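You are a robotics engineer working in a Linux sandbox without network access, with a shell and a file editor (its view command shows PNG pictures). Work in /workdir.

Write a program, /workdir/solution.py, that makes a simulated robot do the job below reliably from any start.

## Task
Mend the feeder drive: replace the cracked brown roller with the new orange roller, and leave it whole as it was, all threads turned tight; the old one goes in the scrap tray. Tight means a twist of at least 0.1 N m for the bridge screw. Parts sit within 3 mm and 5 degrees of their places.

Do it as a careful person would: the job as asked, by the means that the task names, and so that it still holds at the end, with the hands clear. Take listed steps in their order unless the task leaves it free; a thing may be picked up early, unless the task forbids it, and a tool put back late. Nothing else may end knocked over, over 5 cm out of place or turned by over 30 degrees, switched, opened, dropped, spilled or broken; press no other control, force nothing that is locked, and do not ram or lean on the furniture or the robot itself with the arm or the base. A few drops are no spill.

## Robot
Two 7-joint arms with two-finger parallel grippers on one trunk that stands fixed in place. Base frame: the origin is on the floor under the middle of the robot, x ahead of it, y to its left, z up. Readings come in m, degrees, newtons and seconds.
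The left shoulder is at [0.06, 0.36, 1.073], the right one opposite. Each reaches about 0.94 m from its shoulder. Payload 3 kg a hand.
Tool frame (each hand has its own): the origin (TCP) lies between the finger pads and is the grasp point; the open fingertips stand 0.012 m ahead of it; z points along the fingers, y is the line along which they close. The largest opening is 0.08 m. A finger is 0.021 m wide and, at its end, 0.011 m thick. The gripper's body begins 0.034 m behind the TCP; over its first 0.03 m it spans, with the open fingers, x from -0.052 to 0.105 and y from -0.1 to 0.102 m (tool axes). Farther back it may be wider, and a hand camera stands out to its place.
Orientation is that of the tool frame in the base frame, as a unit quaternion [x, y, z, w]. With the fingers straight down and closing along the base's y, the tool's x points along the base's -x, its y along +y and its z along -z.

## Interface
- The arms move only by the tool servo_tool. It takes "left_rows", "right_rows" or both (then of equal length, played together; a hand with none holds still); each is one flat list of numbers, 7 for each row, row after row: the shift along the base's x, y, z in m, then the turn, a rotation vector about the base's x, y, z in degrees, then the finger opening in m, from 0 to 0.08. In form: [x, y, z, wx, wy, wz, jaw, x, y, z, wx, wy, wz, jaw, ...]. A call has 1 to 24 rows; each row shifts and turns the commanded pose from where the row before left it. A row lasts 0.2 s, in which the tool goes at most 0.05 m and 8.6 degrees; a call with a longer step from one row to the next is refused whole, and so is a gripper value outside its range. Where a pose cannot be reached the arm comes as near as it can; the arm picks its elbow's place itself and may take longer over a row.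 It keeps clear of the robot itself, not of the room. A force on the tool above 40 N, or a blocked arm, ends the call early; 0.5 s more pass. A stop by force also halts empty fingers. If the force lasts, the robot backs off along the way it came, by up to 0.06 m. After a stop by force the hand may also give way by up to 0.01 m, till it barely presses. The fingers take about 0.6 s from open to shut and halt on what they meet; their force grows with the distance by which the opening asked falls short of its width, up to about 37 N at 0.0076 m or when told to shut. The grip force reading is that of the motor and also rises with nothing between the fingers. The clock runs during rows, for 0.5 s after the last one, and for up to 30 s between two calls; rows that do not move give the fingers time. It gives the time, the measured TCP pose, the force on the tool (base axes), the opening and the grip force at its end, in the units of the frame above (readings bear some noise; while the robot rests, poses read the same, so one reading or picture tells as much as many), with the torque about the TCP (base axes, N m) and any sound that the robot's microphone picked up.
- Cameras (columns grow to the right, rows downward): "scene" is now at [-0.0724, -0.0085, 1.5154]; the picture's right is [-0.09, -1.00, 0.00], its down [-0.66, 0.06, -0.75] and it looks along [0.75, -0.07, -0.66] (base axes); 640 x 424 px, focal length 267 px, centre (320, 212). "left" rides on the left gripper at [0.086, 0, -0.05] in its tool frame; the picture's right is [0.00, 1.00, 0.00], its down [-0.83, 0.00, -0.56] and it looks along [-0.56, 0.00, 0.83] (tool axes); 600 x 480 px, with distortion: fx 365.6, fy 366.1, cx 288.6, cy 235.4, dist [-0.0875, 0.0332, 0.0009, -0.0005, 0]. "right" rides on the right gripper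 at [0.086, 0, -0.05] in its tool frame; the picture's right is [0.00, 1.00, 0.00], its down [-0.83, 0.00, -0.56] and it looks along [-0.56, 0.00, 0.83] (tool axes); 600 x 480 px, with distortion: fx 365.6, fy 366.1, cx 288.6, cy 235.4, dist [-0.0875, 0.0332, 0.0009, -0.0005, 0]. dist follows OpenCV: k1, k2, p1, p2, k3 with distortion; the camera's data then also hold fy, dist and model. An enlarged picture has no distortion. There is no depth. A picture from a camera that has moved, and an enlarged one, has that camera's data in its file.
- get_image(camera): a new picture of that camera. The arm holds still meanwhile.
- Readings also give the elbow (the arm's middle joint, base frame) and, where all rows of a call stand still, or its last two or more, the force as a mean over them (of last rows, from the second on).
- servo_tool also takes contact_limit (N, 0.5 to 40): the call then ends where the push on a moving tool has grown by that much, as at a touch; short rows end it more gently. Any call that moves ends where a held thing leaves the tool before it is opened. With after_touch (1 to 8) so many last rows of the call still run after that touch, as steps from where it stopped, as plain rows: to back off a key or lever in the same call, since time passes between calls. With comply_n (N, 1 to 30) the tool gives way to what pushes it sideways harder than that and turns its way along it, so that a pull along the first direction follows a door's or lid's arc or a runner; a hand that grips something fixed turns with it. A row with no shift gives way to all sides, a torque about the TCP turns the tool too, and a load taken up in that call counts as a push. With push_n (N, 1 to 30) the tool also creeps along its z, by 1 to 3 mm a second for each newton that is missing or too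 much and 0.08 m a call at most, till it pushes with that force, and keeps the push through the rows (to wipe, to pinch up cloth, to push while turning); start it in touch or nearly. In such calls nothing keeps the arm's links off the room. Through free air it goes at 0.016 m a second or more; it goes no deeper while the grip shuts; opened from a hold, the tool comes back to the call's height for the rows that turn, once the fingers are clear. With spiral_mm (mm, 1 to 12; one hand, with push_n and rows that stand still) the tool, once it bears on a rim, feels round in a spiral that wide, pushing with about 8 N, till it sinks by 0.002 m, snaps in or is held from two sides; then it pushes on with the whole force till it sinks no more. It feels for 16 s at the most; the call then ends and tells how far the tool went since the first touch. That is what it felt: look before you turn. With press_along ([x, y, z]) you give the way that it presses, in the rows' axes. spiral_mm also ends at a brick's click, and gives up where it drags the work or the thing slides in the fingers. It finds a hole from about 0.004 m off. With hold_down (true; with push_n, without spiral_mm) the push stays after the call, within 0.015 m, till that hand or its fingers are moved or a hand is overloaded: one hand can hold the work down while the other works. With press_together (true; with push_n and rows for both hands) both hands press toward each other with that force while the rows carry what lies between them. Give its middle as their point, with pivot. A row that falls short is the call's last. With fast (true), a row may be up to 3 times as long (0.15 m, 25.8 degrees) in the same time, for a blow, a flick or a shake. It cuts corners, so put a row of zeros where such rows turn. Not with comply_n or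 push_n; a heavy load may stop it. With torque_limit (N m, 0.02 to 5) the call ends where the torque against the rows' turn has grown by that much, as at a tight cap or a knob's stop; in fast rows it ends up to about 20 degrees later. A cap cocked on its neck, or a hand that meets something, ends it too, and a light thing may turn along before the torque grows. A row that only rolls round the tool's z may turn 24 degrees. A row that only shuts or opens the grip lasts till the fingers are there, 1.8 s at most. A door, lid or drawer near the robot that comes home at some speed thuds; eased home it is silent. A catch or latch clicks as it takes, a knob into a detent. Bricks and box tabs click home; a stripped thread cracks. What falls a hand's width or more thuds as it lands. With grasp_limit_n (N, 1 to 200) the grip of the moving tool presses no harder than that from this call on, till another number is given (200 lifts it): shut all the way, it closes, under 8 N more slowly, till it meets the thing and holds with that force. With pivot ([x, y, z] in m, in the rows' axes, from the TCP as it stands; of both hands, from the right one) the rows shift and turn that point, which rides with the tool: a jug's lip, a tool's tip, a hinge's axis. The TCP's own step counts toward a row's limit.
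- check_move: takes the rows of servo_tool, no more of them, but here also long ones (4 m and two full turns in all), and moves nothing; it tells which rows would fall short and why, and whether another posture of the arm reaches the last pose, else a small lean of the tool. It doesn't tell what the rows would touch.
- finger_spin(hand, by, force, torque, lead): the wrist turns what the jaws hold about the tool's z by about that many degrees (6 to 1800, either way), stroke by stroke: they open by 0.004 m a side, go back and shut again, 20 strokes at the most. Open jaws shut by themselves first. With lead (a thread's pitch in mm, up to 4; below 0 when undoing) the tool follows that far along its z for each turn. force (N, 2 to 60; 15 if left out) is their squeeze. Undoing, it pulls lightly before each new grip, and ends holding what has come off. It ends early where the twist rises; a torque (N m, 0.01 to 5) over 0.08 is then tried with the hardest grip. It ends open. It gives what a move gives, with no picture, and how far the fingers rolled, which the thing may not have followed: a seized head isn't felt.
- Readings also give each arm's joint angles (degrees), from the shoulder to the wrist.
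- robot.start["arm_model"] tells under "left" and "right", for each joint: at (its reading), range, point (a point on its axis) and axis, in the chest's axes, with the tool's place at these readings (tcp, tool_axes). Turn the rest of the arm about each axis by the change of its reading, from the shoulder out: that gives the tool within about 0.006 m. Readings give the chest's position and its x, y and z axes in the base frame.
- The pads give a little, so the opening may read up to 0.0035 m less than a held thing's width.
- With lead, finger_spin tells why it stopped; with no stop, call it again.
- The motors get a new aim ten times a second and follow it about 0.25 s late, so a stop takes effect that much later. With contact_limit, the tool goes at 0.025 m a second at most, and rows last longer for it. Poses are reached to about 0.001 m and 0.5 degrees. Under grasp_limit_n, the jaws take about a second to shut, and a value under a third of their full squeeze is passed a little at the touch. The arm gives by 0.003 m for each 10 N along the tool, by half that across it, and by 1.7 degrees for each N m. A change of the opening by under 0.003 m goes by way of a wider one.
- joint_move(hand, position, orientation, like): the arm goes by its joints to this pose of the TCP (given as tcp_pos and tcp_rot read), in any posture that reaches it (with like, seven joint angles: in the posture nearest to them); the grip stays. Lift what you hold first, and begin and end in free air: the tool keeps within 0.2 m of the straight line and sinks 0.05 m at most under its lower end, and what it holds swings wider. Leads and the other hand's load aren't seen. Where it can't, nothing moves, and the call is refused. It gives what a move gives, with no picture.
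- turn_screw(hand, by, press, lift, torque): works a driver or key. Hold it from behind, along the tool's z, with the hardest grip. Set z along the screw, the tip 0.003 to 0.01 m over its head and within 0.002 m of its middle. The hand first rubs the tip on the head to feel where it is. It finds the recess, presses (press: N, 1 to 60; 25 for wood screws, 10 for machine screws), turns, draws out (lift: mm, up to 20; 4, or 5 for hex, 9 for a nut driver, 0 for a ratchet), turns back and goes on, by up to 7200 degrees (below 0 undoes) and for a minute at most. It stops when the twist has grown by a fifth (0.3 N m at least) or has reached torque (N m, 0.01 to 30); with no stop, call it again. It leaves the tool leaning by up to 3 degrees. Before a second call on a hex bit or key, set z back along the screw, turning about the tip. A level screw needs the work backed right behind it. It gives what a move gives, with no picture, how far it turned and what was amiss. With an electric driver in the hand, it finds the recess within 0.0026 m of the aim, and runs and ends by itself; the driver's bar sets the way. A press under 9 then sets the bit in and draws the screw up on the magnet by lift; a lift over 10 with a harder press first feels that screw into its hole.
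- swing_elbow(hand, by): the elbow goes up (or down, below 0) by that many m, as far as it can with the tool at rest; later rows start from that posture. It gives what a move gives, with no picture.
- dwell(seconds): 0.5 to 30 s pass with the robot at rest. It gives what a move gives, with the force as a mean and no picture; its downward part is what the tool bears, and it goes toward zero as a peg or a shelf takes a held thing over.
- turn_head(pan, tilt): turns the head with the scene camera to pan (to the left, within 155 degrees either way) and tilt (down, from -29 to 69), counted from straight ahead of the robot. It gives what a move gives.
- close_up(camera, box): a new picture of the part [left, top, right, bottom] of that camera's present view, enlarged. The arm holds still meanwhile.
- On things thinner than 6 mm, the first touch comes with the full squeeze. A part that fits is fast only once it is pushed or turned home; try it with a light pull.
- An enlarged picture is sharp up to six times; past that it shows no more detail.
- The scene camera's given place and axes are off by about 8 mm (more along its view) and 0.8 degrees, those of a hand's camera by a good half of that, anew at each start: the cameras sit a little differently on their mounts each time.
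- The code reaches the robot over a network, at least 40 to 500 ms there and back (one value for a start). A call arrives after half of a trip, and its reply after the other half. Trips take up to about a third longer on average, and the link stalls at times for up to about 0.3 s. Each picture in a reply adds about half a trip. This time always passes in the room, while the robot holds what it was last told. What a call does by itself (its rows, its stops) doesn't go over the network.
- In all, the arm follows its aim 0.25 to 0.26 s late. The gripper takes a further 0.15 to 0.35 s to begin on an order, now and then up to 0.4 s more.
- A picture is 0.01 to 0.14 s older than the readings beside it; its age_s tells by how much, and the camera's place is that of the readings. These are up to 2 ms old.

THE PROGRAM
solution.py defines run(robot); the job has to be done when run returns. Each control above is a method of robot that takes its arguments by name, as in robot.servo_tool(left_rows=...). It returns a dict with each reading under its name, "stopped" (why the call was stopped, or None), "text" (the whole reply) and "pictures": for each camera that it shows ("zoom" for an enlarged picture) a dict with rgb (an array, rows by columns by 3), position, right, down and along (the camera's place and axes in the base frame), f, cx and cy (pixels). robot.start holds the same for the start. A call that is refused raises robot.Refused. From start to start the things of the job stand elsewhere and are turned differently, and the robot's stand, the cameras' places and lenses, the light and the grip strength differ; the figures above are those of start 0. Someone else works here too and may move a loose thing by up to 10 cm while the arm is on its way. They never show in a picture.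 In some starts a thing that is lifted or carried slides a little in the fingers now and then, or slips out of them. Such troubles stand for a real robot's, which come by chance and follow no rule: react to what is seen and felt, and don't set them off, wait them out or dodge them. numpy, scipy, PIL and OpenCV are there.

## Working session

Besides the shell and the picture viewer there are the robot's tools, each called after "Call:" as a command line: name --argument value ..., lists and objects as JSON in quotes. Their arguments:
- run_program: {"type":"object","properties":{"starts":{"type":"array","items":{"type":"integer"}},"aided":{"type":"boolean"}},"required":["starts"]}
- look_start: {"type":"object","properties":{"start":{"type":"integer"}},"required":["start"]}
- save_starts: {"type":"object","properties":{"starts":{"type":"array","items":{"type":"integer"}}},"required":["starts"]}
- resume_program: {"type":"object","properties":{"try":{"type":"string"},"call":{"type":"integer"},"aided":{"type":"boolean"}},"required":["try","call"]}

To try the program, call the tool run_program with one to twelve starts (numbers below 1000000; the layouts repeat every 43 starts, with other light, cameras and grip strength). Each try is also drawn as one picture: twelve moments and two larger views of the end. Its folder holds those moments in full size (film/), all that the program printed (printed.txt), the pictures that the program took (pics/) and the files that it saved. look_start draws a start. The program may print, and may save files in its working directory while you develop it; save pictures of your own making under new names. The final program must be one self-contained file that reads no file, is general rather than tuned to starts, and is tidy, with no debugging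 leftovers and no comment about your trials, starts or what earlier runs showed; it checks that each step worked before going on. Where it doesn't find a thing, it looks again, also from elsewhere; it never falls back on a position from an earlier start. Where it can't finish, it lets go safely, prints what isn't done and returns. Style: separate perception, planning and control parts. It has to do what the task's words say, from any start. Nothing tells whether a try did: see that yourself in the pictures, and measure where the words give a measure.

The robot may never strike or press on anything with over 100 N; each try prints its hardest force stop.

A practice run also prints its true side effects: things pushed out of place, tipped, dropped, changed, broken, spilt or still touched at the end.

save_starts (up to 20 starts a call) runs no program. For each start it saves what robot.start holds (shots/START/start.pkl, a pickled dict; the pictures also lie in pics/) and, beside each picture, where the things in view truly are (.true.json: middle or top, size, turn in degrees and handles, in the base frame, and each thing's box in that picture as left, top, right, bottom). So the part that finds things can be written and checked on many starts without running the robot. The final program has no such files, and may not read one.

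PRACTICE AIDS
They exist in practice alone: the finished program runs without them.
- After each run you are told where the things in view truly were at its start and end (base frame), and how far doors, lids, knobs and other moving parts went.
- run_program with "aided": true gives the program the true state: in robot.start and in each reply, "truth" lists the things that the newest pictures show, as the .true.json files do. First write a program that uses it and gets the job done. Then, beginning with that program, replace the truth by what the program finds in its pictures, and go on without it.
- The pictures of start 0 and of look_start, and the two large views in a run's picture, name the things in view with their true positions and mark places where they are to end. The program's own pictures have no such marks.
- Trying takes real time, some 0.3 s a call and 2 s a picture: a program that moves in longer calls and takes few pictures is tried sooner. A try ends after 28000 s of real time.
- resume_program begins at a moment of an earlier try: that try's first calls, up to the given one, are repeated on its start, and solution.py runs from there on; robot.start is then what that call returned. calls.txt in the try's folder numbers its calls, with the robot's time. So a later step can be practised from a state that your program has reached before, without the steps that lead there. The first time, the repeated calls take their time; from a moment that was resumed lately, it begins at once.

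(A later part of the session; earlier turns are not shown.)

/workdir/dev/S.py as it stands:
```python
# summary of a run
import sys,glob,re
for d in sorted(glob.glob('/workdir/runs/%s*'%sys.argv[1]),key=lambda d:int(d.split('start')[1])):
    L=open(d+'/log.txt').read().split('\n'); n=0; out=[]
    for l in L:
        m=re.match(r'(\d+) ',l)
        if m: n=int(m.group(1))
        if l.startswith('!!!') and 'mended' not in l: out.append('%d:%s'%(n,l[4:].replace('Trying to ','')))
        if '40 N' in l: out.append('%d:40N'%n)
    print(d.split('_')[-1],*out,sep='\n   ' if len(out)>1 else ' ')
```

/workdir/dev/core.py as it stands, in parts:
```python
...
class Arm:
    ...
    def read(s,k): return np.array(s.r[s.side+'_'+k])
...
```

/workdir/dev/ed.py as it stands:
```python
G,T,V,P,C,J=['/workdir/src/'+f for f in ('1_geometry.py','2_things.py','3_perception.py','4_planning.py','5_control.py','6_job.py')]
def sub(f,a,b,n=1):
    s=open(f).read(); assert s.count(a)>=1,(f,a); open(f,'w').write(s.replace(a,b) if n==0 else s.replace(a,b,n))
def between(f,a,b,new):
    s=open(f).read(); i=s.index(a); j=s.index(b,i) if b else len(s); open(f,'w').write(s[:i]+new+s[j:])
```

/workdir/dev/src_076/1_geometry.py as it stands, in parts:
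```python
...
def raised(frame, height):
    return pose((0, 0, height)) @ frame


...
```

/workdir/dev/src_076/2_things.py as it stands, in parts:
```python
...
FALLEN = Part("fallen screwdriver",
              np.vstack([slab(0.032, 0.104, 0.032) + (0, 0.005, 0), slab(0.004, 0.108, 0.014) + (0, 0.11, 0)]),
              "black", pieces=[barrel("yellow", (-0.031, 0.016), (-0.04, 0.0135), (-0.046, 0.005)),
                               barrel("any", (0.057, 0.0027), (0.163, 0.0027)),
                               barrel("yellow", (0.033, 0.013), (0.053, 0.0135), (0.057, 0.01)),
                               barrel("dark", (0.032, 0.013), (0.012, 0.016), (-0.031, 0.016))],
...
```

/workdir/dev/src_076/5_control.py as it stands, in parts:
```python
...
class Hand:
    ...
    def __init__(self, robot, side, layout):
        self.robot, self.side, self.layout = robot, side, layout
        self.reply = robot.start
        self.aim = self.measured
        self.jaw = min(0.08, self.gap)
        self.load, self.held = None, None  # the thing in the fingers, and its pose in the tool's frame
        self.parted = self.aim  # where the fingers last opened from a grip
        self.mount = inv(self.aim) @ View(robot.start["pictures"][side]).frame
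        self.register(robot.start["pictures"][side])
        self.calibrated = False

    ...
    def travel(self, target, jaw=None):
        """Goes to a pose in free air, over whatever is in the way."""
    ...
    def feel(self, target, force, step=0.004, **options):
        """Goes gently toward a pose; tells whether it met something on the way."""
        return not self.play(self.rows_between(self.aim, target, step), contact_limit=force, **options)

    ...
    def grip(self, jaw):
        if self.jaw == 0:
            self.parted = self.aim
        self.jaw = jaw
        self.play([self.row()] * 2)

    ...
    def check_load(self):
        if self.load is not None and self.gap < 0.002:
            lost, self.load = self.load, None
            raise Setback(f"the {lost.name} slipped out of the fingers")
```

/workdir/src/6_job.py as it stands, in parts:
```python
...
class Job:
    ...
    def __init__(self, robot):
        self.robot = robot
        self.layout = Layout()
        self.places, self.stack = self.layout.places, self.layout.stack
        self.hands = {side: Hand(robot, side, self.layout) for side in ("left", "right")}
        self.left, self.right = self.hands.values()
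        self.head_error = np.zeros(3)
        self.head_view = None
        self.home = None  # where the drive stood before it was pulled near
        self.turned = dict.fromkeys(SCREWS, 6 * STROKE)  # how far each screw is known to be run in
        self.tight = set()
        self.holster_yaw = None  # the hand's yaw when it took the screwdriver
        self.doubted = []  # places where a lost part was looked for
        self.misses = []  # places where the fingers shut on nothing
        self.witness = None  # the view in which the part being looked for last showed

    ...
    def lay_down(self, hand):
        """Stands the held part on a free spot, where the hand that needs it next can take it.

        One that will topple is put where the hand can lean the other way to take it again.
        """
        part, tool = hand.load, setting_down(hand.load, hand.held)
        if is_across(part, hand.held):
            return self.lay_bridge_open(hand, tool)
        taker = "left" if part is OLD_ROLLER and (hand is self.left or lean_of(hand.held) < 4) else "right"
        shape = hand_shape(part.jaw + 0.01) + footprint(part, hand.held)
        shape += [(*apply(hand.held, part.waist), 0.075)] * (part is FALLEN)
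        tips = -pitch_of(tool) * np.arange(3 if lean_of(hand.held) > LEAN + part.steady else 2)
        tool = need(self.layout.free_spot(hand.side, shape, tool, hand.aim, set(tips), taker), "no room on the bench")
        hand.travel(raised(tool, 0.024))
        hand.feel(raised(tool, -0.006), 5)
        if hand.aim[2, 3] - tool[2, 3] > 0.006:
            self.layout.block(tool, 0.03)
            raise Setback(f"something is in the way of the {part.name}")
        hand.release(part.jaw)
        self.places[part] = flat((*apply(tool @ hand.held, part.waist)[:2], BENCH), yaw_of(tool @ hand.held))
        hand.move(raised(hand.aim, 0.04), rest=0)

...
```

```bash
cd /workdir; cat src/4_planning.py
```

```text
# ======================================================================================================================
# Planning
# ======================================================================================================================

DOWN = np.diag([-1.0, 1, -1])
SHOULDERS = {"left": np.array([0.06, 0.36, 1.073]), "right": np.array([0.06, -0.36, 1.073])}
HANDEDNESS = {"left": -1, "right": 1}
REACH = 0.76  # from the shoulder, for an upright hand with some bend left in the arm
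ARM, WRIST, WRIST_OFFSET = 0.702, 0.207, 0.088  # shoulder to wrist; from there along and across the hand's axis
LEAN = 32  # how far a hand may be tipped with its fingertips on the bench
PITCHES = range(-LEAN, LEAN + 1, 8)
HEEL, HEEL_HEIGHT = 46, 0.062  # the roll at which an inverted bridge tips out of the fingers; the hand's height then
FINGERTIPS = grid((-0.0105, 0.0105), 0, 0.012)


def upright(position, yaw):
    return pose(position, turn("z", yaw) @ DOWN)


def parked(side):
    return upright((0.45, -0.45 * HANDEDNESS[side], 1.08), 0)


def hand_yaw(side, tool):
    """The hand's turn about the vertical, counted through the range that its wrist can roll."""
    return wrap(heading(tool[:2, 1]) - 90, heading(tool[:3, 3] - SHOULDERS[side]) + 45 * HANDEDNESS[side])


def grasp_of(part):
    """The tool's pose in the frame of a part that it holds."""
    return upright((0, 0, part.grip), 90)


def overreach(side, points):
    return norm((points - SHOULDERS[side])[..., :2], axis=-1) - REACH


def reaches(side, tool):
    shoulder = (SHOULDERS[side] - tool[:3, 3]) @ tool[:3, :3]
    return np.hypot(norm(shoulder[:2]) - WRIST_OFFSET, shoulder[2] + WRIST) < ARM


def within_reach(side, tool):
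    inward = SHOULDERS[side] - tool[:3, 3]
    drawn_in = (pose(inward * share * (1, 1, 0)) @ tool for share in np.linspace(0, 1, 200))
    return next(nearer for nearer in drawn_in if reaches(side, nearer))


def tipped(tool, angle):
    return tool @ pose(rotation=turn("y", angle))


def leans(side, tool, most=24, step=3):
    """The pose, tipped ever more about the fingers' closing line, wherever that has the wrist within reach."""
    tools = [tipped(tool, angle) for angle in sorted(range(-most, most + 1, step), key=abs)]
    return [tool for tool in tools if reaches(side, tool)]


def leaned(side, tool):
    return next(iter(leans(side, tool, 36)), None)


def handy(side, yaws):
    """Those of some yaws that the wrist rolls to with ease, the easiest first."""
    yaws = wrap(np.asarray(yaws) * HANDEDNESS[side], 65)
    return [yaw * HANDEDNESS[side] for yaw in sorted(yaws, key=lambda yaw: abs(yaw - 10)) if -70 < yaw < 200]


def grasp_on(part, place, yaw, pitch):
    """The hand's pose with a part's waist between the pads, or as near to that as the fingertips can get down."""
    rotation = tipped(upright((0, 0, 0), yaw), pitch)[:3, :3]
    if part is BRIDGE:
        rotation = align(rotation[:, 1], place[:3, 0] * np.sign(place[:3, 0] @ rotation[:, 1])) @ rotation
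    tool = pose(apply(place, part.waist), rotation) @ pose((0, 0, -BITE))
    if part is BRIDGE:
        tool = pose(place[:3, 2] * max(0, 0.0085 - apply(inv(place) @ tool, FINGERTIPS)[:, 2].min())) @ tool
    elif pitch:
        tool = tool @ pose((np.clip(sunk(tool, part.lowest(place)) / tool[2, 0], -0.005, 0.005), 0, 0))
    return raised(tool, sunk(tool, part.lowest(place)))


def grasps_on(side, part, place):
    """Hand poses on a loose part, with the opening that they take."""
    if part.oblong:
        yaws = handy(side, yaw_of(place) + np.array([90, 270]))
    else:
        yaws = handy(side, np.arange(0, 360, 15) + (0 if is_flat(place) else heading(place[:, 2])))
    tools = [grasp_on(part, place, yaw, pitch) for yaw, pitch in product(yaws, PITCHES)]
    if part in SCREWS:
        pitches, rises = ((0, -16, 16), (0, 0.003)) if is_flat(place) else ((0,), (0,))
        tools += [raised(grasp_on(part, place, yaw, pitch) @ pose((x, 0, 0)), z)
                  for yaw, pitch, x, z in product(yaws, pitches, (0, -0.006, 0.006), rises)]
    yield tools, part.jaw + 0.01


def grasps_on_driver(side, part, place):
    """The same for the fallen screwdriver, which may be taken askew: the closing fingers swing it round."""
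    for slides, skew, jaw, rise in ((ON_HANDLE, 0, 0.05, 0), (ON_HANDLE, 0, 0.05, 0.008), (ON_HANDLE, 20, 0.06, 0),
                                    (ON_SHAFT, 0, 0.026, 0), (ON_SHAFT, 20, 0.033, 0), (ON_SHAFT, 40, 0.046, 0)):
        yaws = handy(side, yaw_of(place) + np.unique([90 - skew, 90 + skew, 270 - skew, 270 + skew]))
        tools = [grasp_on(part, place @ pose((0, slide, 0)), yaw, pitch) @ pose(rotation=turn("x", roll))
                 for slide, yaw, pitch, roll in product(slides, yaws, PITCHES, (0, 13, -13))]
        floor, spread = part.lowest(place), jaw / 2 + 0.008
        yield [raised(tool, rise + sunk(tool, floor + spread * abs(tool[2, 1]))) for tool in tools], jaw


def grasp_across(place, slide, yaw):
    """The hand's pose with the fingertips across the bridge, so far from its middle, and its width there."""
    section = apply(place, (BRIDGE.pieces[0] if slide else BRIDGE).corners * (0, 1, 1) + (slide, 0, 0))
    tool = upright(section.mean(axis=0), yaw)
    tool[:3, :3] = align(tool[:3, 0], place[:3, 0] * np.sign(place[:3, 0] @ tool[:3, 0])) @ tool[:3, :3]
    _, across, depth = apply(inv(tool), section).T
    tool = tool @ pose((0, (across.min() + across.max()) / 2, depth.min() - 0.003))
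    return raised(tool, sunk(tool, BRIDGE.lowest(place))), np.ptp(across)


def overlap(part, place, tool):
    """How far the fingertips reach below the top of what they are to pinch."""
    if part is BRIDGE and is_across(part, inv(tool) @ place):
        return 0.009
    if part is FALLEN and (inv(place) @ tool)[1, 3] > max(ON_HANDLE) + 0.02:
        return 0.007
    return apply(place, part.pieces[-1].corners)[:, 2].max() - apply(tool, FINGERTIPS)[:, 2].min()


def is_across(part, held):
    return part is BRIDGE and abs(held[0, 0]) > 0.7


def sunk(tool, floor):
    return max(0, floor + 0.0005 - apply(tool, FINGERTIPS)[:, 2].min())


def held_as(part, place, tool):
    """A part's pose in the tool's frame once the fingers have squared it up and centred it between them."""
    held = inv(tool) @ place
    if is_across(part, held):
        return pose(held[:3, 3], turn("x", -wrap(heading(held[1:, 1]), 0, 90)) @ held[:3, :3])
    held = held @ flat((0, 0, 0), wrap(heading(-held[1]), 0, 180 if part is FALLEN else 360))
    return pose(-apply(held, part.waist) * (0, 1, 0)) @ held


def likeness(tool, others):
    """Counts the hand poses that are like one: each from 1 if the same down to 0 if fingers or body are elsewhere."""
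    body = [(0, 0, 0), (0, 0.05, -0.05)]
    return sum(max(0, 1 - norm(apply(tool, body) - apply(other, body)) / 0.03) for other in others)


def awkwardness(part, place, tool):
    """What speaks against a grasp, in metres of room: a leaning hand, or one that can't stand the part upright."""
    held = inv(tool) @ place
    if part is FALLEN:
        corners = apply(held, part.corners)
        into_palm = -0.031 - np.min(corners[:, 2], where=np.abs(corners[:, 0]) < 0.1, initial=-0.031)
        _, along, height = inv(held)[:3, 3]
        askew = 0.025 * abs(held[1, 1]) + 0.04 * abs(held[1, 2]) + 0.03 * abs(held[2, 1] - 0.4)
        return 0.02 * np.tanh((askew + 0.1 * abs(along) + max(0, height - 0.018)) / 0.02) + 5 * into_palm
    askew = 0.02 * abs(held[1, 2]) + 0.5 * norm(apply(held, part.waist) - (0, 0, BITE))
    return askew + 6e-4 * abs(pitch_of(tool)) + 0.0013 * max(0, min(lean_of(held), 130) - LEAN - part.steady)


def setting_down(part, held):
    """The hand's pose that sets a held part down at the origin, as nearly upright as the hand can lean."""
    tool = upright((0, 0, 0), 0)
    if not is_across(part, held):
        tool = tipped(tool, np.clip(pitch_of(inv(held)), -LEAN, LEAN))
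    elif is_inverted(tool @ held):
        return pose((0, 0, BENCH + HEEL_HEIGHT), DOWN @ turn("x", HEEL))
    tool = pose(-apply(tool @ held, part.waist) * (1, 1, 0) + (0, 0, BENCH - part.lowest(tool @ held))) @ tool
    return raised(tool, sunk(tool, BENCH))


def glide(side, start, end, step):
    """Poses from one to another, each within a row's travel of the one before."""
    yaws = np.array([hand_yaw(side, tool) for tool in (start, end)])
    tilts = np.array([Rotation.from_matrix(tool[:3, :3] @ DOWN @ turn("z", -yaw)).as_rotvec(degrees=True)
                      for yaw, tool in zip(yaws, (start, end))])
    steps = np.c_[[start[:3, 3], end[:3, 3]], tilts]
    count = int(max(norm(end[:3, 3] - start[:3, 3]) / step, (np.ptp(yaws) + norm(tilts[1] - tilts[0])) / 8.2)) + 1
    return [twist(weights @ steps) @ upright((0, 0, 0), weights @ yaws)
            for weights in np.linspace((1, 0), (0, 1), count + 1)[1:]]


def tries(seated, spread, catch, count):
    """Hand poses that may seat a thing, each the likeliest once those before it have failed.

    The first may be off by a spread, along and across the fingers' width. A try mostly works within catch of the spot.
    """
    errors = grid(*[np.linspace(-4, 4, 25)] * 2, 0)
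    shifts, odds = errors * (*spread, 0), (1 + np.sum(errors ** 2, axis=1) / 5) ** -3
    works = 0.75 * np.exp(-(cdist(shifts, shifts) / catch) ** 4)
    for _ in range(count):
        best = np.argmax(works @ odds)
        yield pose(turn("z", heading(seated[:, 1]) - 90) @ shifts[best]) @ seated
        odds = odds * (1 - works[best])


def knob_of(drive):
    return drive @ BRIDGE.seat @ grasp_of(BRIDGE)


def slide_for(drive, goal):
    """The hand that can slide the drive by its knob the farthest toward a goal with the least lean, and that shift."""
    shifts, slides = np.linspace(0, (goal - drive)[:3, 3] * (1, 1, 0), 11), []
    for side in ("right", "left"):
        tools = [leaned(side, pose(shift) @ knob_of(drive)) for shift in shifts]
        within = np.cumprod([tool is not None for tool in tools]).sum()
        lean = max([16] + [round(lean_of(tool)) for tool in tools[:within]])
        slides.append((within - lean / 40, side, shifts[max(0, within - 1)]))
    return max(slides, key=lambda slide: slide[0])[1:]


def at_height(tool, z):
    return raised(tool, z - tool[2, 3])


def axis_upright(tip, point, yaw):
    """The tool's pose that stands a held screwdriver upright with its tip on a point."""
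    rotation = turn("z", yaw) @ DOWN @ align(tip, (0, 0, 1))
    return pose(point - rotation @ tip, rotation)


# A shape is a list of discs (x, y, z, radius) that cover a body from below.

def hand_shape(jaw):
    fingers = [(0, side * (jaw / 2 + out), z, radius) for side in (1, -1)
               for out, z, radius in ((0.005, 0.012, 0.012), (0.015, -0.012, 0.015))]
    body = [(x, y, z, radius) for z in (-0.034, -0.1)
            for x, y, radius in ((0, 0, 0.052), (0, 0.065, 0.042), (0, -0.065, 0.042), (0.075, 0, 0.035))]
    palm = [(0, y, z, radius) for y in (-0.06, -0.03, 0, 0.03, 0.06)
            for z, radius in ((-0.023, 0.018), (-0.028, 0.028))]
    return fingers + palm + body + [(0, 0, -0.15, 0.08)]


def footprint(thing, frame=np.eye(4)):
    lows, highs = thing.top[:, :2].min(axis=0), thing.top[:, :2].max(axis=0)
    radius = min(*highs, 0.02)
    spots = grid(*(np.linspace(low + radius, high - radius, int((high - low) / radius - 0.01))
                   for low, high in zip(lows, highs)), 0)
    return [(*point, radius) for point in apply(frame, spots)]


def cells_of(points):
    cells = np.rint((points[:, :2] - CELLS[0, 0, :2]) / CELL).astype(int)
    return tuple(np.clip(cells, 0, np.array(CELLS.shape[:2]) - 1).T)


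class Layout:
    """Where the things stand, and the room that this leaves."""

    def __init__(self):
        self.places = {}
        self.stack = [OLD_ROLLER, SPACER, BRIDGE, *SCREWS]  # the parts that are on the drive
        self.clutter = np.zeros(CELLS.shape[:2])
        self.tried = []  # grasps that haven't got the part which is being picked up

    def everything(self, without=()):
        """The poses of the things, those on the drive included."""
        places = {thing: frame for thing, frame in self.places.items() if thing not in without}
        if DRIVE in places:
            places.update({part: places[DRIVE] @ part.seat for part in self.stack if part not in without})
        return places

    def block(self, frame, radius):
        self.clutter[cells_of(apply(flat(frame[:3, 3]), disc(radius, 0)))] = LOW

    def room(self, shape, frames, without=(), floor=BENCH, slack=0.006):
        """For each pose of a shape over a floor, the least sideways gap to what stands as high, but for some slack."""
        heights, frames = self.clutter.copy(), np.array(frames)
        for thing, frame in self.everything(without).items():
            points = apply(frame, thing.top)
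            np.maximum.at(heights, cells_of(points), points[:, 2] - BENCH)
        discs = np.array(shape)
        points = (frames[:, None, :3, :3] @ discs[:, :3, None])[..., 0] + frames[:, None, :3, 3]
        levels = np.round((np.maximum(floor, points[..., 2] - slack) - BENCH) / 0.002) * 0.002
        gaps = np.ones(levels.shape)
        for level in np.unique(levels[levels < heights.max()]):
            distances = distance_transform_edt(heights <= level, sampling=CELL)
            gaps[levels == level] = distances[cells_of(points[levels == level])]
        return np.min(gaps - discs[:, 3], axis=1)

    def route(self, side, shape, start, end, floor):
        """The corners of a way to a pose. It keeps above a floor, and rises over whatever is in the way."""
        way, levels = [start] + glide(side, start, end, 0.01), floor + np.arange(0, 0.55, 0.035) ** 2
        blocked = self.room(shape, [at_height(tool, z) for z in levels for tool in way]) < 0.014
        heights = levels[blocked.reshape(len(levels), -1)[:-1].sum(axis=0)]
        heights = np.minimum(np.maximum.accumulate(heights), np.maximum.accumulate(heights[::-1])[::-1])
        corners = [at_height(start, heights[0])]
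        for i in np.flatnonzero(np.diff(heights)):
            tool = way[i] if heights[i + 1] > heights[i] else way[i + 1]
            corners += [at_height(tool, heights[i]), at_height(tool, heights[i + 1])]
        return corners + [at_height(end, heights[-1]), end]

    def above(self, side, jaw, tool):
        """A pose, raised as far as it takes to give the hand room, and drawn in as far as it takes to reach it."""
        tools = [within_reach(side, raised(tool, rise)) for rise in np.arange(0, 0.25, 0.01)]
        return tools[np.argmax(self.room(hand_shape(jaw), tools) > 0.003)]

    def roomiest(self, side, tools, jaw, without=()):
        """Of hand poses in order of liking, the first with room to spare or else the roomiest, leaned into reach."""
        tools = [leaning for tool in tools for leaning in leans(side, tool, step=6)]
        if not tools:
            return None
        room = self.room(hand_shape(jaw), tools, without)
        return tools[np.argmax(np.minimum(room, 0.015) - 6e-4 * np.array([lean_of(tool) for tool in tools]))]

    def viewpoint(self, side, jaw, yaw=90):
        """A hand pose, in the drive's frame, from which the camera has all of the drive in view."""
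        drive = self.places[DRIVE]
        tools = [drive @ upright((0, -0.042, z), yaw) for z in (0.145, 0.17, 0.2)]
        tool = self.roomiest(side, tools, jaw)
        return inv(drive) @ (self.above(side, jaw, tools[0]) if tool is None else tool)

    def over(self, side, thing, height, jaw):
        """A hand pose at some height over a thing, turned any way."""
        point = apply(self.places[thing], (0, 0, height))
        return self.roomiest(side, [upright(point, yaw) for yaw in handy(side, range(0, 360, 15))], jaw, [thing])

    def rated_grasp(self, side, part, shunned=()):
        """The best grasp on a loose part, with its score: for room, and for letting the part be stood upright."""
        place, grasps = self.places[part], [(-np.inf, None)]
        floor = BENCH if part.lowest(place) < BENCH + 0.008 else part.lowest(place) + 0.004
        for tools, jaw in (grasps_on_driver if part is FALLEN else grasps_on)(side, part, place):
            tools = [tool for tool in tools if reaches(side, tool)]
            if tools:
                costs = [awkwardness(part, place, tool) + 0.03 * likeness(tool, self.tried) +
                         0.06 * likeness(tool, shunned) for tool in tools]
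                room = self.room(hand_shape(jaw), tools, [part], floor, 0.002)
                scores = np.minimum(room, 0.015) + 4 * np.minimum(room, 0) - np.round(costs, 4)
                grasps.append((scores.max(), (tools[scores.argmax()], jaw)))
        return max(grasps, key=lambda grasp: grasp[0])

    def grasp(self, side, part, shunned=()):
        """A hand pose on a loose part and the opening that it takes, or None."""
        return self.rated_grasp(side, part, shunned)[1]

    def better_left_to(self, helper, side, part):
        """Tells whether a part that one hand has failed to get lies much more open to the other."""
        if part not in self.places or not self.tried:
            return False
        return self.rated_grasp(helper, part)[0] > self.rated_grasp(side, part)[0] + 0.02

    def grasp_by_plate(self, side):
        """The roomiest hand pose across the loose bridge and the opening that it takes, or None."""
        place, grasps = self.places[BRIDGE], []
        for slide, yaw in product((0, 0.022, -0.022, 0.034, -0.034, 0.046, -0.046),
                                  handy(side, yaw_of(place) + np.array([0, 180]))):
            tool, width = grasp_across(place, slide, yaw)
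            for leaning in leans(side, tool)[:1]:
                room = self.room(hand_shape(width + 0.012), [leaning], [BRIDGE], BRIDGE.lowest(place) + 0.004, 0.002)[0]
                cost = 0.2 * abs(slide) + 6e-4 * lean_of(leaning) + 0.03 * likeness(leaning, self.tried)
                grasps.append((min(room, 0.01) + 2 * min(room, 0) - cost, (leaning, width + 0.012)))
        return max(grasps, key=lambda grasp: grasp[0])[1] if grasps else None

    def free_spot(self, side, shape, tool, near, tips=(0,), taker="right"):
        """Shifts and turns a hand pose to where a shape has room, close to a pose and well in from the bench's edge.

        There is room as well for the hand tipped by each of some angles. A spot that the other hand can reach too is
        chosen if that hand is to take over, and else left free.
        """
        points = CELLS[::3, ::3].reshape(-1, 3) * (1, 1, 0)
        points = points[overreach(side, points) < 0]
        yaws = handy(side, hand_yaw(side, near) + np.arange(-180, 180, 30))
        tools = np.array([flat(point, yaw) @ tool for yaw in yaws for point in points])
        points = tools[:, :3, 3]
        room = np.min([self.room(shape, tipped(tools, tip)) for tip in tips], axis=0)
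        fits = (room > 0.004) & np.all([[reaches(side, tool) for tool in tipped(tools, tip)] for tip in tips], axis=0)
        inland = distance_transform_edt(self.clutter != NO_BENCH, sampling=CELL)[cells_of(points)]
        detour = norm(points[:, :2] - near[:2, 3], axis=1)
        detour += 5e-4 * np.abs(np.repeat(yaws, len(tools) // len(yaws)) - hand_yaw(side, near))
        stretch = np.maximum(0, overreach(side, points) + WRIST * abs(tool[2, 0]))
        beyond = overreach("left" if side == "right" else "right", points)
        share = 0.5 * (beyond < 0.09) if taker == side else 20 * np.maximum(0, beyond - 0.06 * (taker == "left"))
        safety = 12 * np.minimum(room, 0.03) + 3 * np.minimum(inland, 0.15 if any(tips) else 0.1)
        scores = safety - detour - 3 * stretch - share
        return tools[fits][np.argmax(scores[fits])] if fits.any() else None

    def work_place(self):
        """The nearest place for the drive where the right hand can reach both screws and spin round them."""
        shifts = grid(*[np.arange(-0.2, 0.141, 0.01)] * 2, 0)
        drives = np.array([pose(shift) @ self.places[DRIVE] for shift in shifts])
        screws = drives[:, None, :3, :] @ np.array([(u, 0, 0, 1) for u in POSTS])[:, :, None]
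        spare = -overreach("right", screws[..., 0]).max(axis=1) + 0.015
        spin = self.room([(u, 0, BRIDGE_TOP + 0.046, 0.11) for u in POSTS], drives, [DRIVE]) + 0.002
        ways = [[pose(shift * share) @ self.places[DRIVE] for shift in shifts] for share in np.linspace(0, 1, 8)]
        slide = np.array([self.room(footprint(DRIVE), way, [DRIVE]) for way in ways])
        slide = 0.015 + np.minimum(slide - np.minimum(slide[0], 0.015), 0).min(axis=0)
        return drives[np.argmax(20 * np.minimum(np.min([spare, spin, slide], axis=0), 0.015) - norm(shifts, axis=1))]
```

```bash
cd /workdir; cat > /tmp/p.py <<'E'
exec(open('dev/ed.py').read())
sub(C,'''        if self.jaw == 0:
            self.parted = self.aim
''','''        if self.jaw == 0 and self.gap > 0.002:
            self.parted = self.aim
''')
sub(C,'''            lost, self.load = self.load, None
''','''            lost, self.load, self.parted = self.load, None, self.aim
''')
sub(C,"# where the fingers last opened from a grip","# where a thing last left the fingers")
sub(J,'''        hand.travel(raised(tool, 0.024))
        hand.feel(raised(tool, -0.006), 5)
        if hand.aim[2, 3] - tool[2, 3] > 0.006:
''','''        leeway = 0.03 if part is FALLEN or self.bumped else 0.006
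        hand.travel(raised(tool, leeway + 0.018))
        hand.feel(raised(tool, -0.006), 5)
        self.bumped = hand.aim[2, 3] - tool[2, 3] > leeway
        if self.bumped:
''')
sub(J,'''        self.witness = None  # the view''','''        self.bumped = False  # whether the held part has touched down early, as it does when it has slid in the fingers
        self.witness = None  # the view''')
E
python3 /tmp/p.py; python3 dev/S.py 076; cat dev/L.sh; awk 'length>120' src/*.py
```

```text
start35
   236:put on the bridge: the bridge doesn't lift
   271:put in the first screw: the screw slipped out of the fingers
   462:tighten the screws: the screwdriver slipped out of the fingers
   529:TIME CAP
start36
   336:put on the bridge: the bridge doesn't go on its pin
   569:TIME CAP
start37
   135:take out the second screw: the screw doesn't lift
   144:take out the second screw: the screw doesn't lift
   412:tighten the screws: the screwdriver slid in the fingers
start38
   126:take out the second screw: the screw slipped out of the fingers
   198:take out the second screw: the fingers missed the screw
   236:take out the second screw: the fingers missed the screw
   384:TIME CAP
start39 148:take off the cracked roller: the cracked roller slipped out of the fingers
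start40
start41
   225:put on the bridge: the bridge slipped out of the fingers
   420:put the screwdriver back: the screwdriver slipped out of the fingers
   500:put the screwdriver back: the screwdriver doesn't go into its holder
   504:put the screwdriver back: something is in the way of the fallen screwdriver
   508:put the screwdriver back: something is in the way of the fallen screwdriver
   512:put the screwdriver back: something is in the way of the fallen screwdriver
   516:put the screwdriver back: something is in the way of the fallen screwdriver
   520:put the screwdriver back: something is in the way of the fallen screwdriver
   525:put the screwdriver back: something is in the way of the fallen screwdriver
   530:put the screwdriver back: something is in the way of the fallen screwdriver
   532:put the screwdriver back: no room on the bench
   534:take the hands away: no room on the bench
   536:take the hands away: no room on the bench
   538:take the hands away: no room on the bench
   540:take the hands away: no room on the bench
   542:take the hands away: no room on the bench
   543:take the hands away: no room on the bench
   544:take the hands away: no room on the bench
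   545:take the hands away: no room on the bench
   546:take the hands away: no room on the bench
   547:take the hands away: no room on the bench
   555:Not done: put the screwdriver back; put the drive back in its place
start42 379:40N
#!/bin/bash
# L.sh run [from] [to] : log lines between two call numbers
f=$(ls -d /workdir/runs/$1 2>/dev/null || ls -d /workdir/runs/$1* | tail -1)/log.txt
awk -v a=${2:-0} -v b=${3:-99999} -v T=${T:-0} '/^[0-9]+ /{n=$1} n>=a && n<=b && (T || !/^ +T:/)' $f | cut -c1-${W:-210}
```

```bash
cd /workdir; ls runs/076_start36 | head -20; head -c 1500 runs/076_start36/calls.txt; echo; cat dev/debug.py
```

```text
calls.txt
clutter.npy
film
film.png
log.txt
meta.pkl
pics
printed.txt
solution.py
1 4.2 s servo_tool
2 9.1 s servo_tool
3 10.2 s turn_head
4 10.3 s get_image
5 10.6 s close_up
6 19.5 s servo_tool
7 20.5 s servo_tool
8 20.7 s get_image
9 23.6 s servo_tool
10 23.7 s get_image
11 26.2 s servo_tool
12 26.3 s get_image
13 32.0 s servo_tool
14 33.1 s servo_tool
15 33.2 s close_up
16 40.6 s servo_tool
17 41.7 s servo_tool
18 41.8 s get_image
19 43.4 s servo_tool
20 44.7 s servo_tool
21 46.7 s servo_tool
22 48.1 s servo_tool
23 49.0 s servo_tool
24 54.5 s servo_tool
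25 56.5 s servo_tool
26 57.4 s servo_tool
27 59.3 s servo_tool
28 60.5 s servo_tool
29 62.8 s servo_tool
30 62.9 s get_image
31 68.8 s servo_tool
32 70.1 s servo_tool
33 75.6 s servo_tool
34 76.7 s servo_tool
35 76.9 s get_image
36 79.8 s servo_tool
37 80.0 s get_image
38 82.5 s servo_tool
39 82.7 s get_image
40 84.8 s servo_tool
41 84.9 s get_image
42 86.9 s servo_tool
43 87.8 s servo_tool
44 89.0 s servo_tool
45 89.9 s servo_tool
46 92.5 s servo_tool
47 93.4 s servo_tool
48 94.9 s servo_tool
49 97.8 s servo_tool
50 99.7 s servo_tool
51 103.1 s servo_tool
52 104.0 s servo_tool
53 105.4 s servo_tool
54 108.3 s servo_tool
55 109.5 s servo_tool
56 113.0 s servo_tool
57 113.9 s servo_tool
58 115.4 s servo_tool
59 118.3 s servo_tool
60 120.6 s servo_tool
61 124.1 s servo_tool
62 124.9 s servo_tool
63 126.6 s servo_tool
64 129.4 s servo_tool
65 131.3 s servo_tool
66 134.8 s servo_tool
67 135.7 s servo_tool
68 137.1 s servo_tool
69 140.0 s servo_tool
70 141.4 s servo_tool
71 144.9 s servo_tool
72 145.7 s ser


# ---- development only
import pickle, sys, traceback
np.set_printoptions(precision=4, suppress=True, linewidth=170)
_LOG = open('log.txt', 'w')
_print = print
def log(*a):
    _LOG.write(' '.join(str(x) for x in a) + '\n'); _LOG.flush()
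def print(*a):
    log('!!!', *a); _print(*a)
def _who():
    return '.'.join([f.name for f in traceback.extract_stack()[:-2] if (f.name in vars(Job) and f.name not in ('run','attempt')) or f.name in ('travel','feel','grip','roll','move')][-3:])
_state = {'n': 0, 'truth': {}, 'job': None}
def _truth(r):
    for t in r.get('truth') or []:
        if 'centre' in t: _state['truth'].setdefault(t['name'], []); 
    return '; '.join('%s %s %s/%s' % (t['name'].split()[-1][:6] + t['name'][0], np.round(np.array(t['centre']) * 1e3).astype(int).tolist(), t.get('yaw'), t.get('tilt')) for t in r.get('truth') or [] if 'centre' in t and not any(k in t['name'] for k in ('leaflet', 'sprocket', 'radio')))
class _Spy:
    def __init__(s, robot): s._r = robot; s.start = robot.start; s.Refused = robot.Refused
    def __getattr__(s, name):
        def call(**k):
            r = getattr(s._r, name)(**k); _state['n'] += 1
            side = 'left' if 'left_rows' in k or k.get('camera') == 'left' else 'right'
            extra = [l for l in r['text'].split('\n') if not l.startswith(('left_', 'right_', 'chest', 'head', 't:', 'left joints', 'right joints', 'truth', 'stops so far', 'picture'))]
            if name == 'servo_tool':
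                M = pose(r[side + '_tcp_pos'], Rotation.from_quat(r[side + '_tcp_rot']).as_matrix())
                log(_state['n'], side[0], _who(), 't%.0f' % r['t'], np.round(M[:3, 3] * 1e3, 1), 'y%.0f/%.1f' % (hand_yaw(side, M), lean_of(M)), 'F', r[side + '_wrist_force'], 'Mz', r[side + '_moment'][2], 'g', r[side + '_finger_gap'], 'j%.0f,%.0f,%.0f' % tuple(r[side + '_joint angles'][:3]), ' | '.join(extra).replace("; the commanded pose now lies on the row's line, as far along as the tool got", '').replace('the force on the tool changed by as much as was asked', 'touch'))
                if 'push_n' in k or 'torque_limit' in k: log('      T:', _truth(r))
            else:
                log(_state['n'], name, k.get('camera'), _who()); log('      T:', _truth(r))
                j = _state['job']
                if j and k.get('camera') in ('left', 'right'):
                    h = getattr(j, side); _state.setdefault('meta', {})[_state['n']] = dict(aim=h.aim.copy(), mount=h.mount.copy(), gap=h.gap, measured=h.measured, who=_who(), held=h.held, load=h.load and h.load.name, places={t.name + ('2' if t is SCREWS[1] else ''): f for t, f in j.places.items()}, stack=[p.name for p in j.stack], truth=r.get('truth'))
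                    pickle.dump(_state['meta'], open('meta.pkl', 'wb'))
            return r
        return call
_fit, _search = fit, search
def fit(view, guess, edges, freedom):
    T, q = _fit(view, guess, edges, freedom)
    if not _quiet and sys._getframe(1).f_code.co_name not in ('fit_pads', '<listcomp>') and sys._getframe(2).f_code.co_name != 'fit_pads': log('      fit', sys._getframe(2 if sys._getframe(1).f_code.co_name == 'best_fit' else 1).f_code.co_name, np.round(T[:3, 3] * 1e3, 1), 'y%.1f/%.1f q%.2f' % (yaw_of(T), tilt_of(T), q), 'd', np.round((inv(guess) @ T)[:3, 3] * 1e3, 1))
    return T, q
_register = Hand.register
def register(self, picture):
    _register(self, picture); log('      mount', self.side, np.round(self.mount[:3, 3] * 1e3, 1), np.round(Rotation.from_matrix(self.mount[:3, :3]).as_euler('xyz', degrees=True), 2))
Hand.register = register
_locate = locate
def locate(view, part, *a):
    global _quiet
    _quiet = True; T = _locate(view, part, *a); _quiet = False
    log('      locate', part.name, None if T is None else (np.round(apply(T, (0, 0, part.height / 2)) * 1e3, 1), 'y%.0f/%.0f q%.2f' % (yaw_of(T), tilt_of(T), _fit(view, T, part_edges(view, T, part.pieces), (.002, .002, 1e-5, 1e-5, 1e-5, 1e-5))[1]))); return T
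_quiet = False
def search(view, clues, *a, **k):
    T, q = _search(view, clues, *a, **k); log('      search', clues[0][0], np.round(T[:3, 3] * 1e3), 'y%.0f q%.2f' % (yaw_of(T), q)); return T, q
_THINGS = {t.name: t for t in globals().values() if isinstance(t, Thing)}
class _P(pickle.Pickler):
    def persistent_id(s, o): return o.name if isinstance(o, Thing) else '#robot' if isinstance(o, _Spy) else None
class _U(pickle.Unpickler):
    def persistent_load(s, k): return _state['robot'] if k == '#robot' else _THINGS[k]
    def find_class(s, m, n): return globals()[n] if n in ('Job', 'Hand', 'Layout', 'View') else super().find_class(m, n)
_attempt = Job.attempt
def attempt(self, name, step):
    log('=====', _state['n'], name); return _attempt(self, name, step)
Job.attempt = attempt
def run(robot):
    _state['robot'] = robot = _Spy(robot); _state['job'] = job = Job(robot); job.run()
_free = Layout.free_spot
def free_spot(self, *a, **k):
    np.save('clutter.npy', self.clutter); return _free(self, *a, **k)
Layout.free_spot = free_spot
import time as _time
_T0 = _time.time(); _CAP = 1300
_picture = Hand.picture
def _capped(f):
    def g(self, *a, **k):
        if _time.time() - _state.setdefault('t0', _time.time()) > _CAP: print('TIME CAP'); raise _Cap()
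        return f(self, *a, **k)
    return g
class _Cap(BaseException): pass
Hand.picture = _capped(Hand.picture); Hand.look_closely = _capped(Hand.look_closely)
def run(robot):
    _state['t0'] = _time.time(); _state['robot'] = robot = _Spy(robot); _state['job'] = job = Job(robot)
    try: job.run()
    except _Cap: pass
    _print('real %.0f s, calls %d' % (_time.time() - _state['t0'], _state['n']))
_find_holder = find_holder
def find_holder(view, near):
    T = _find_holder(view, near); s, d = holes(view, apply(near, (0, 0, HOLDER_TOP))); k = norm(s[:, :2] - near[:2, 3], axis=1) < .03
    log('      holder', np.round(near[:2, 3] * 1e3, 1), np.round(s[k, :2] * 1e3, 1).tolist(), np.round(d[k], 2)); return T
```

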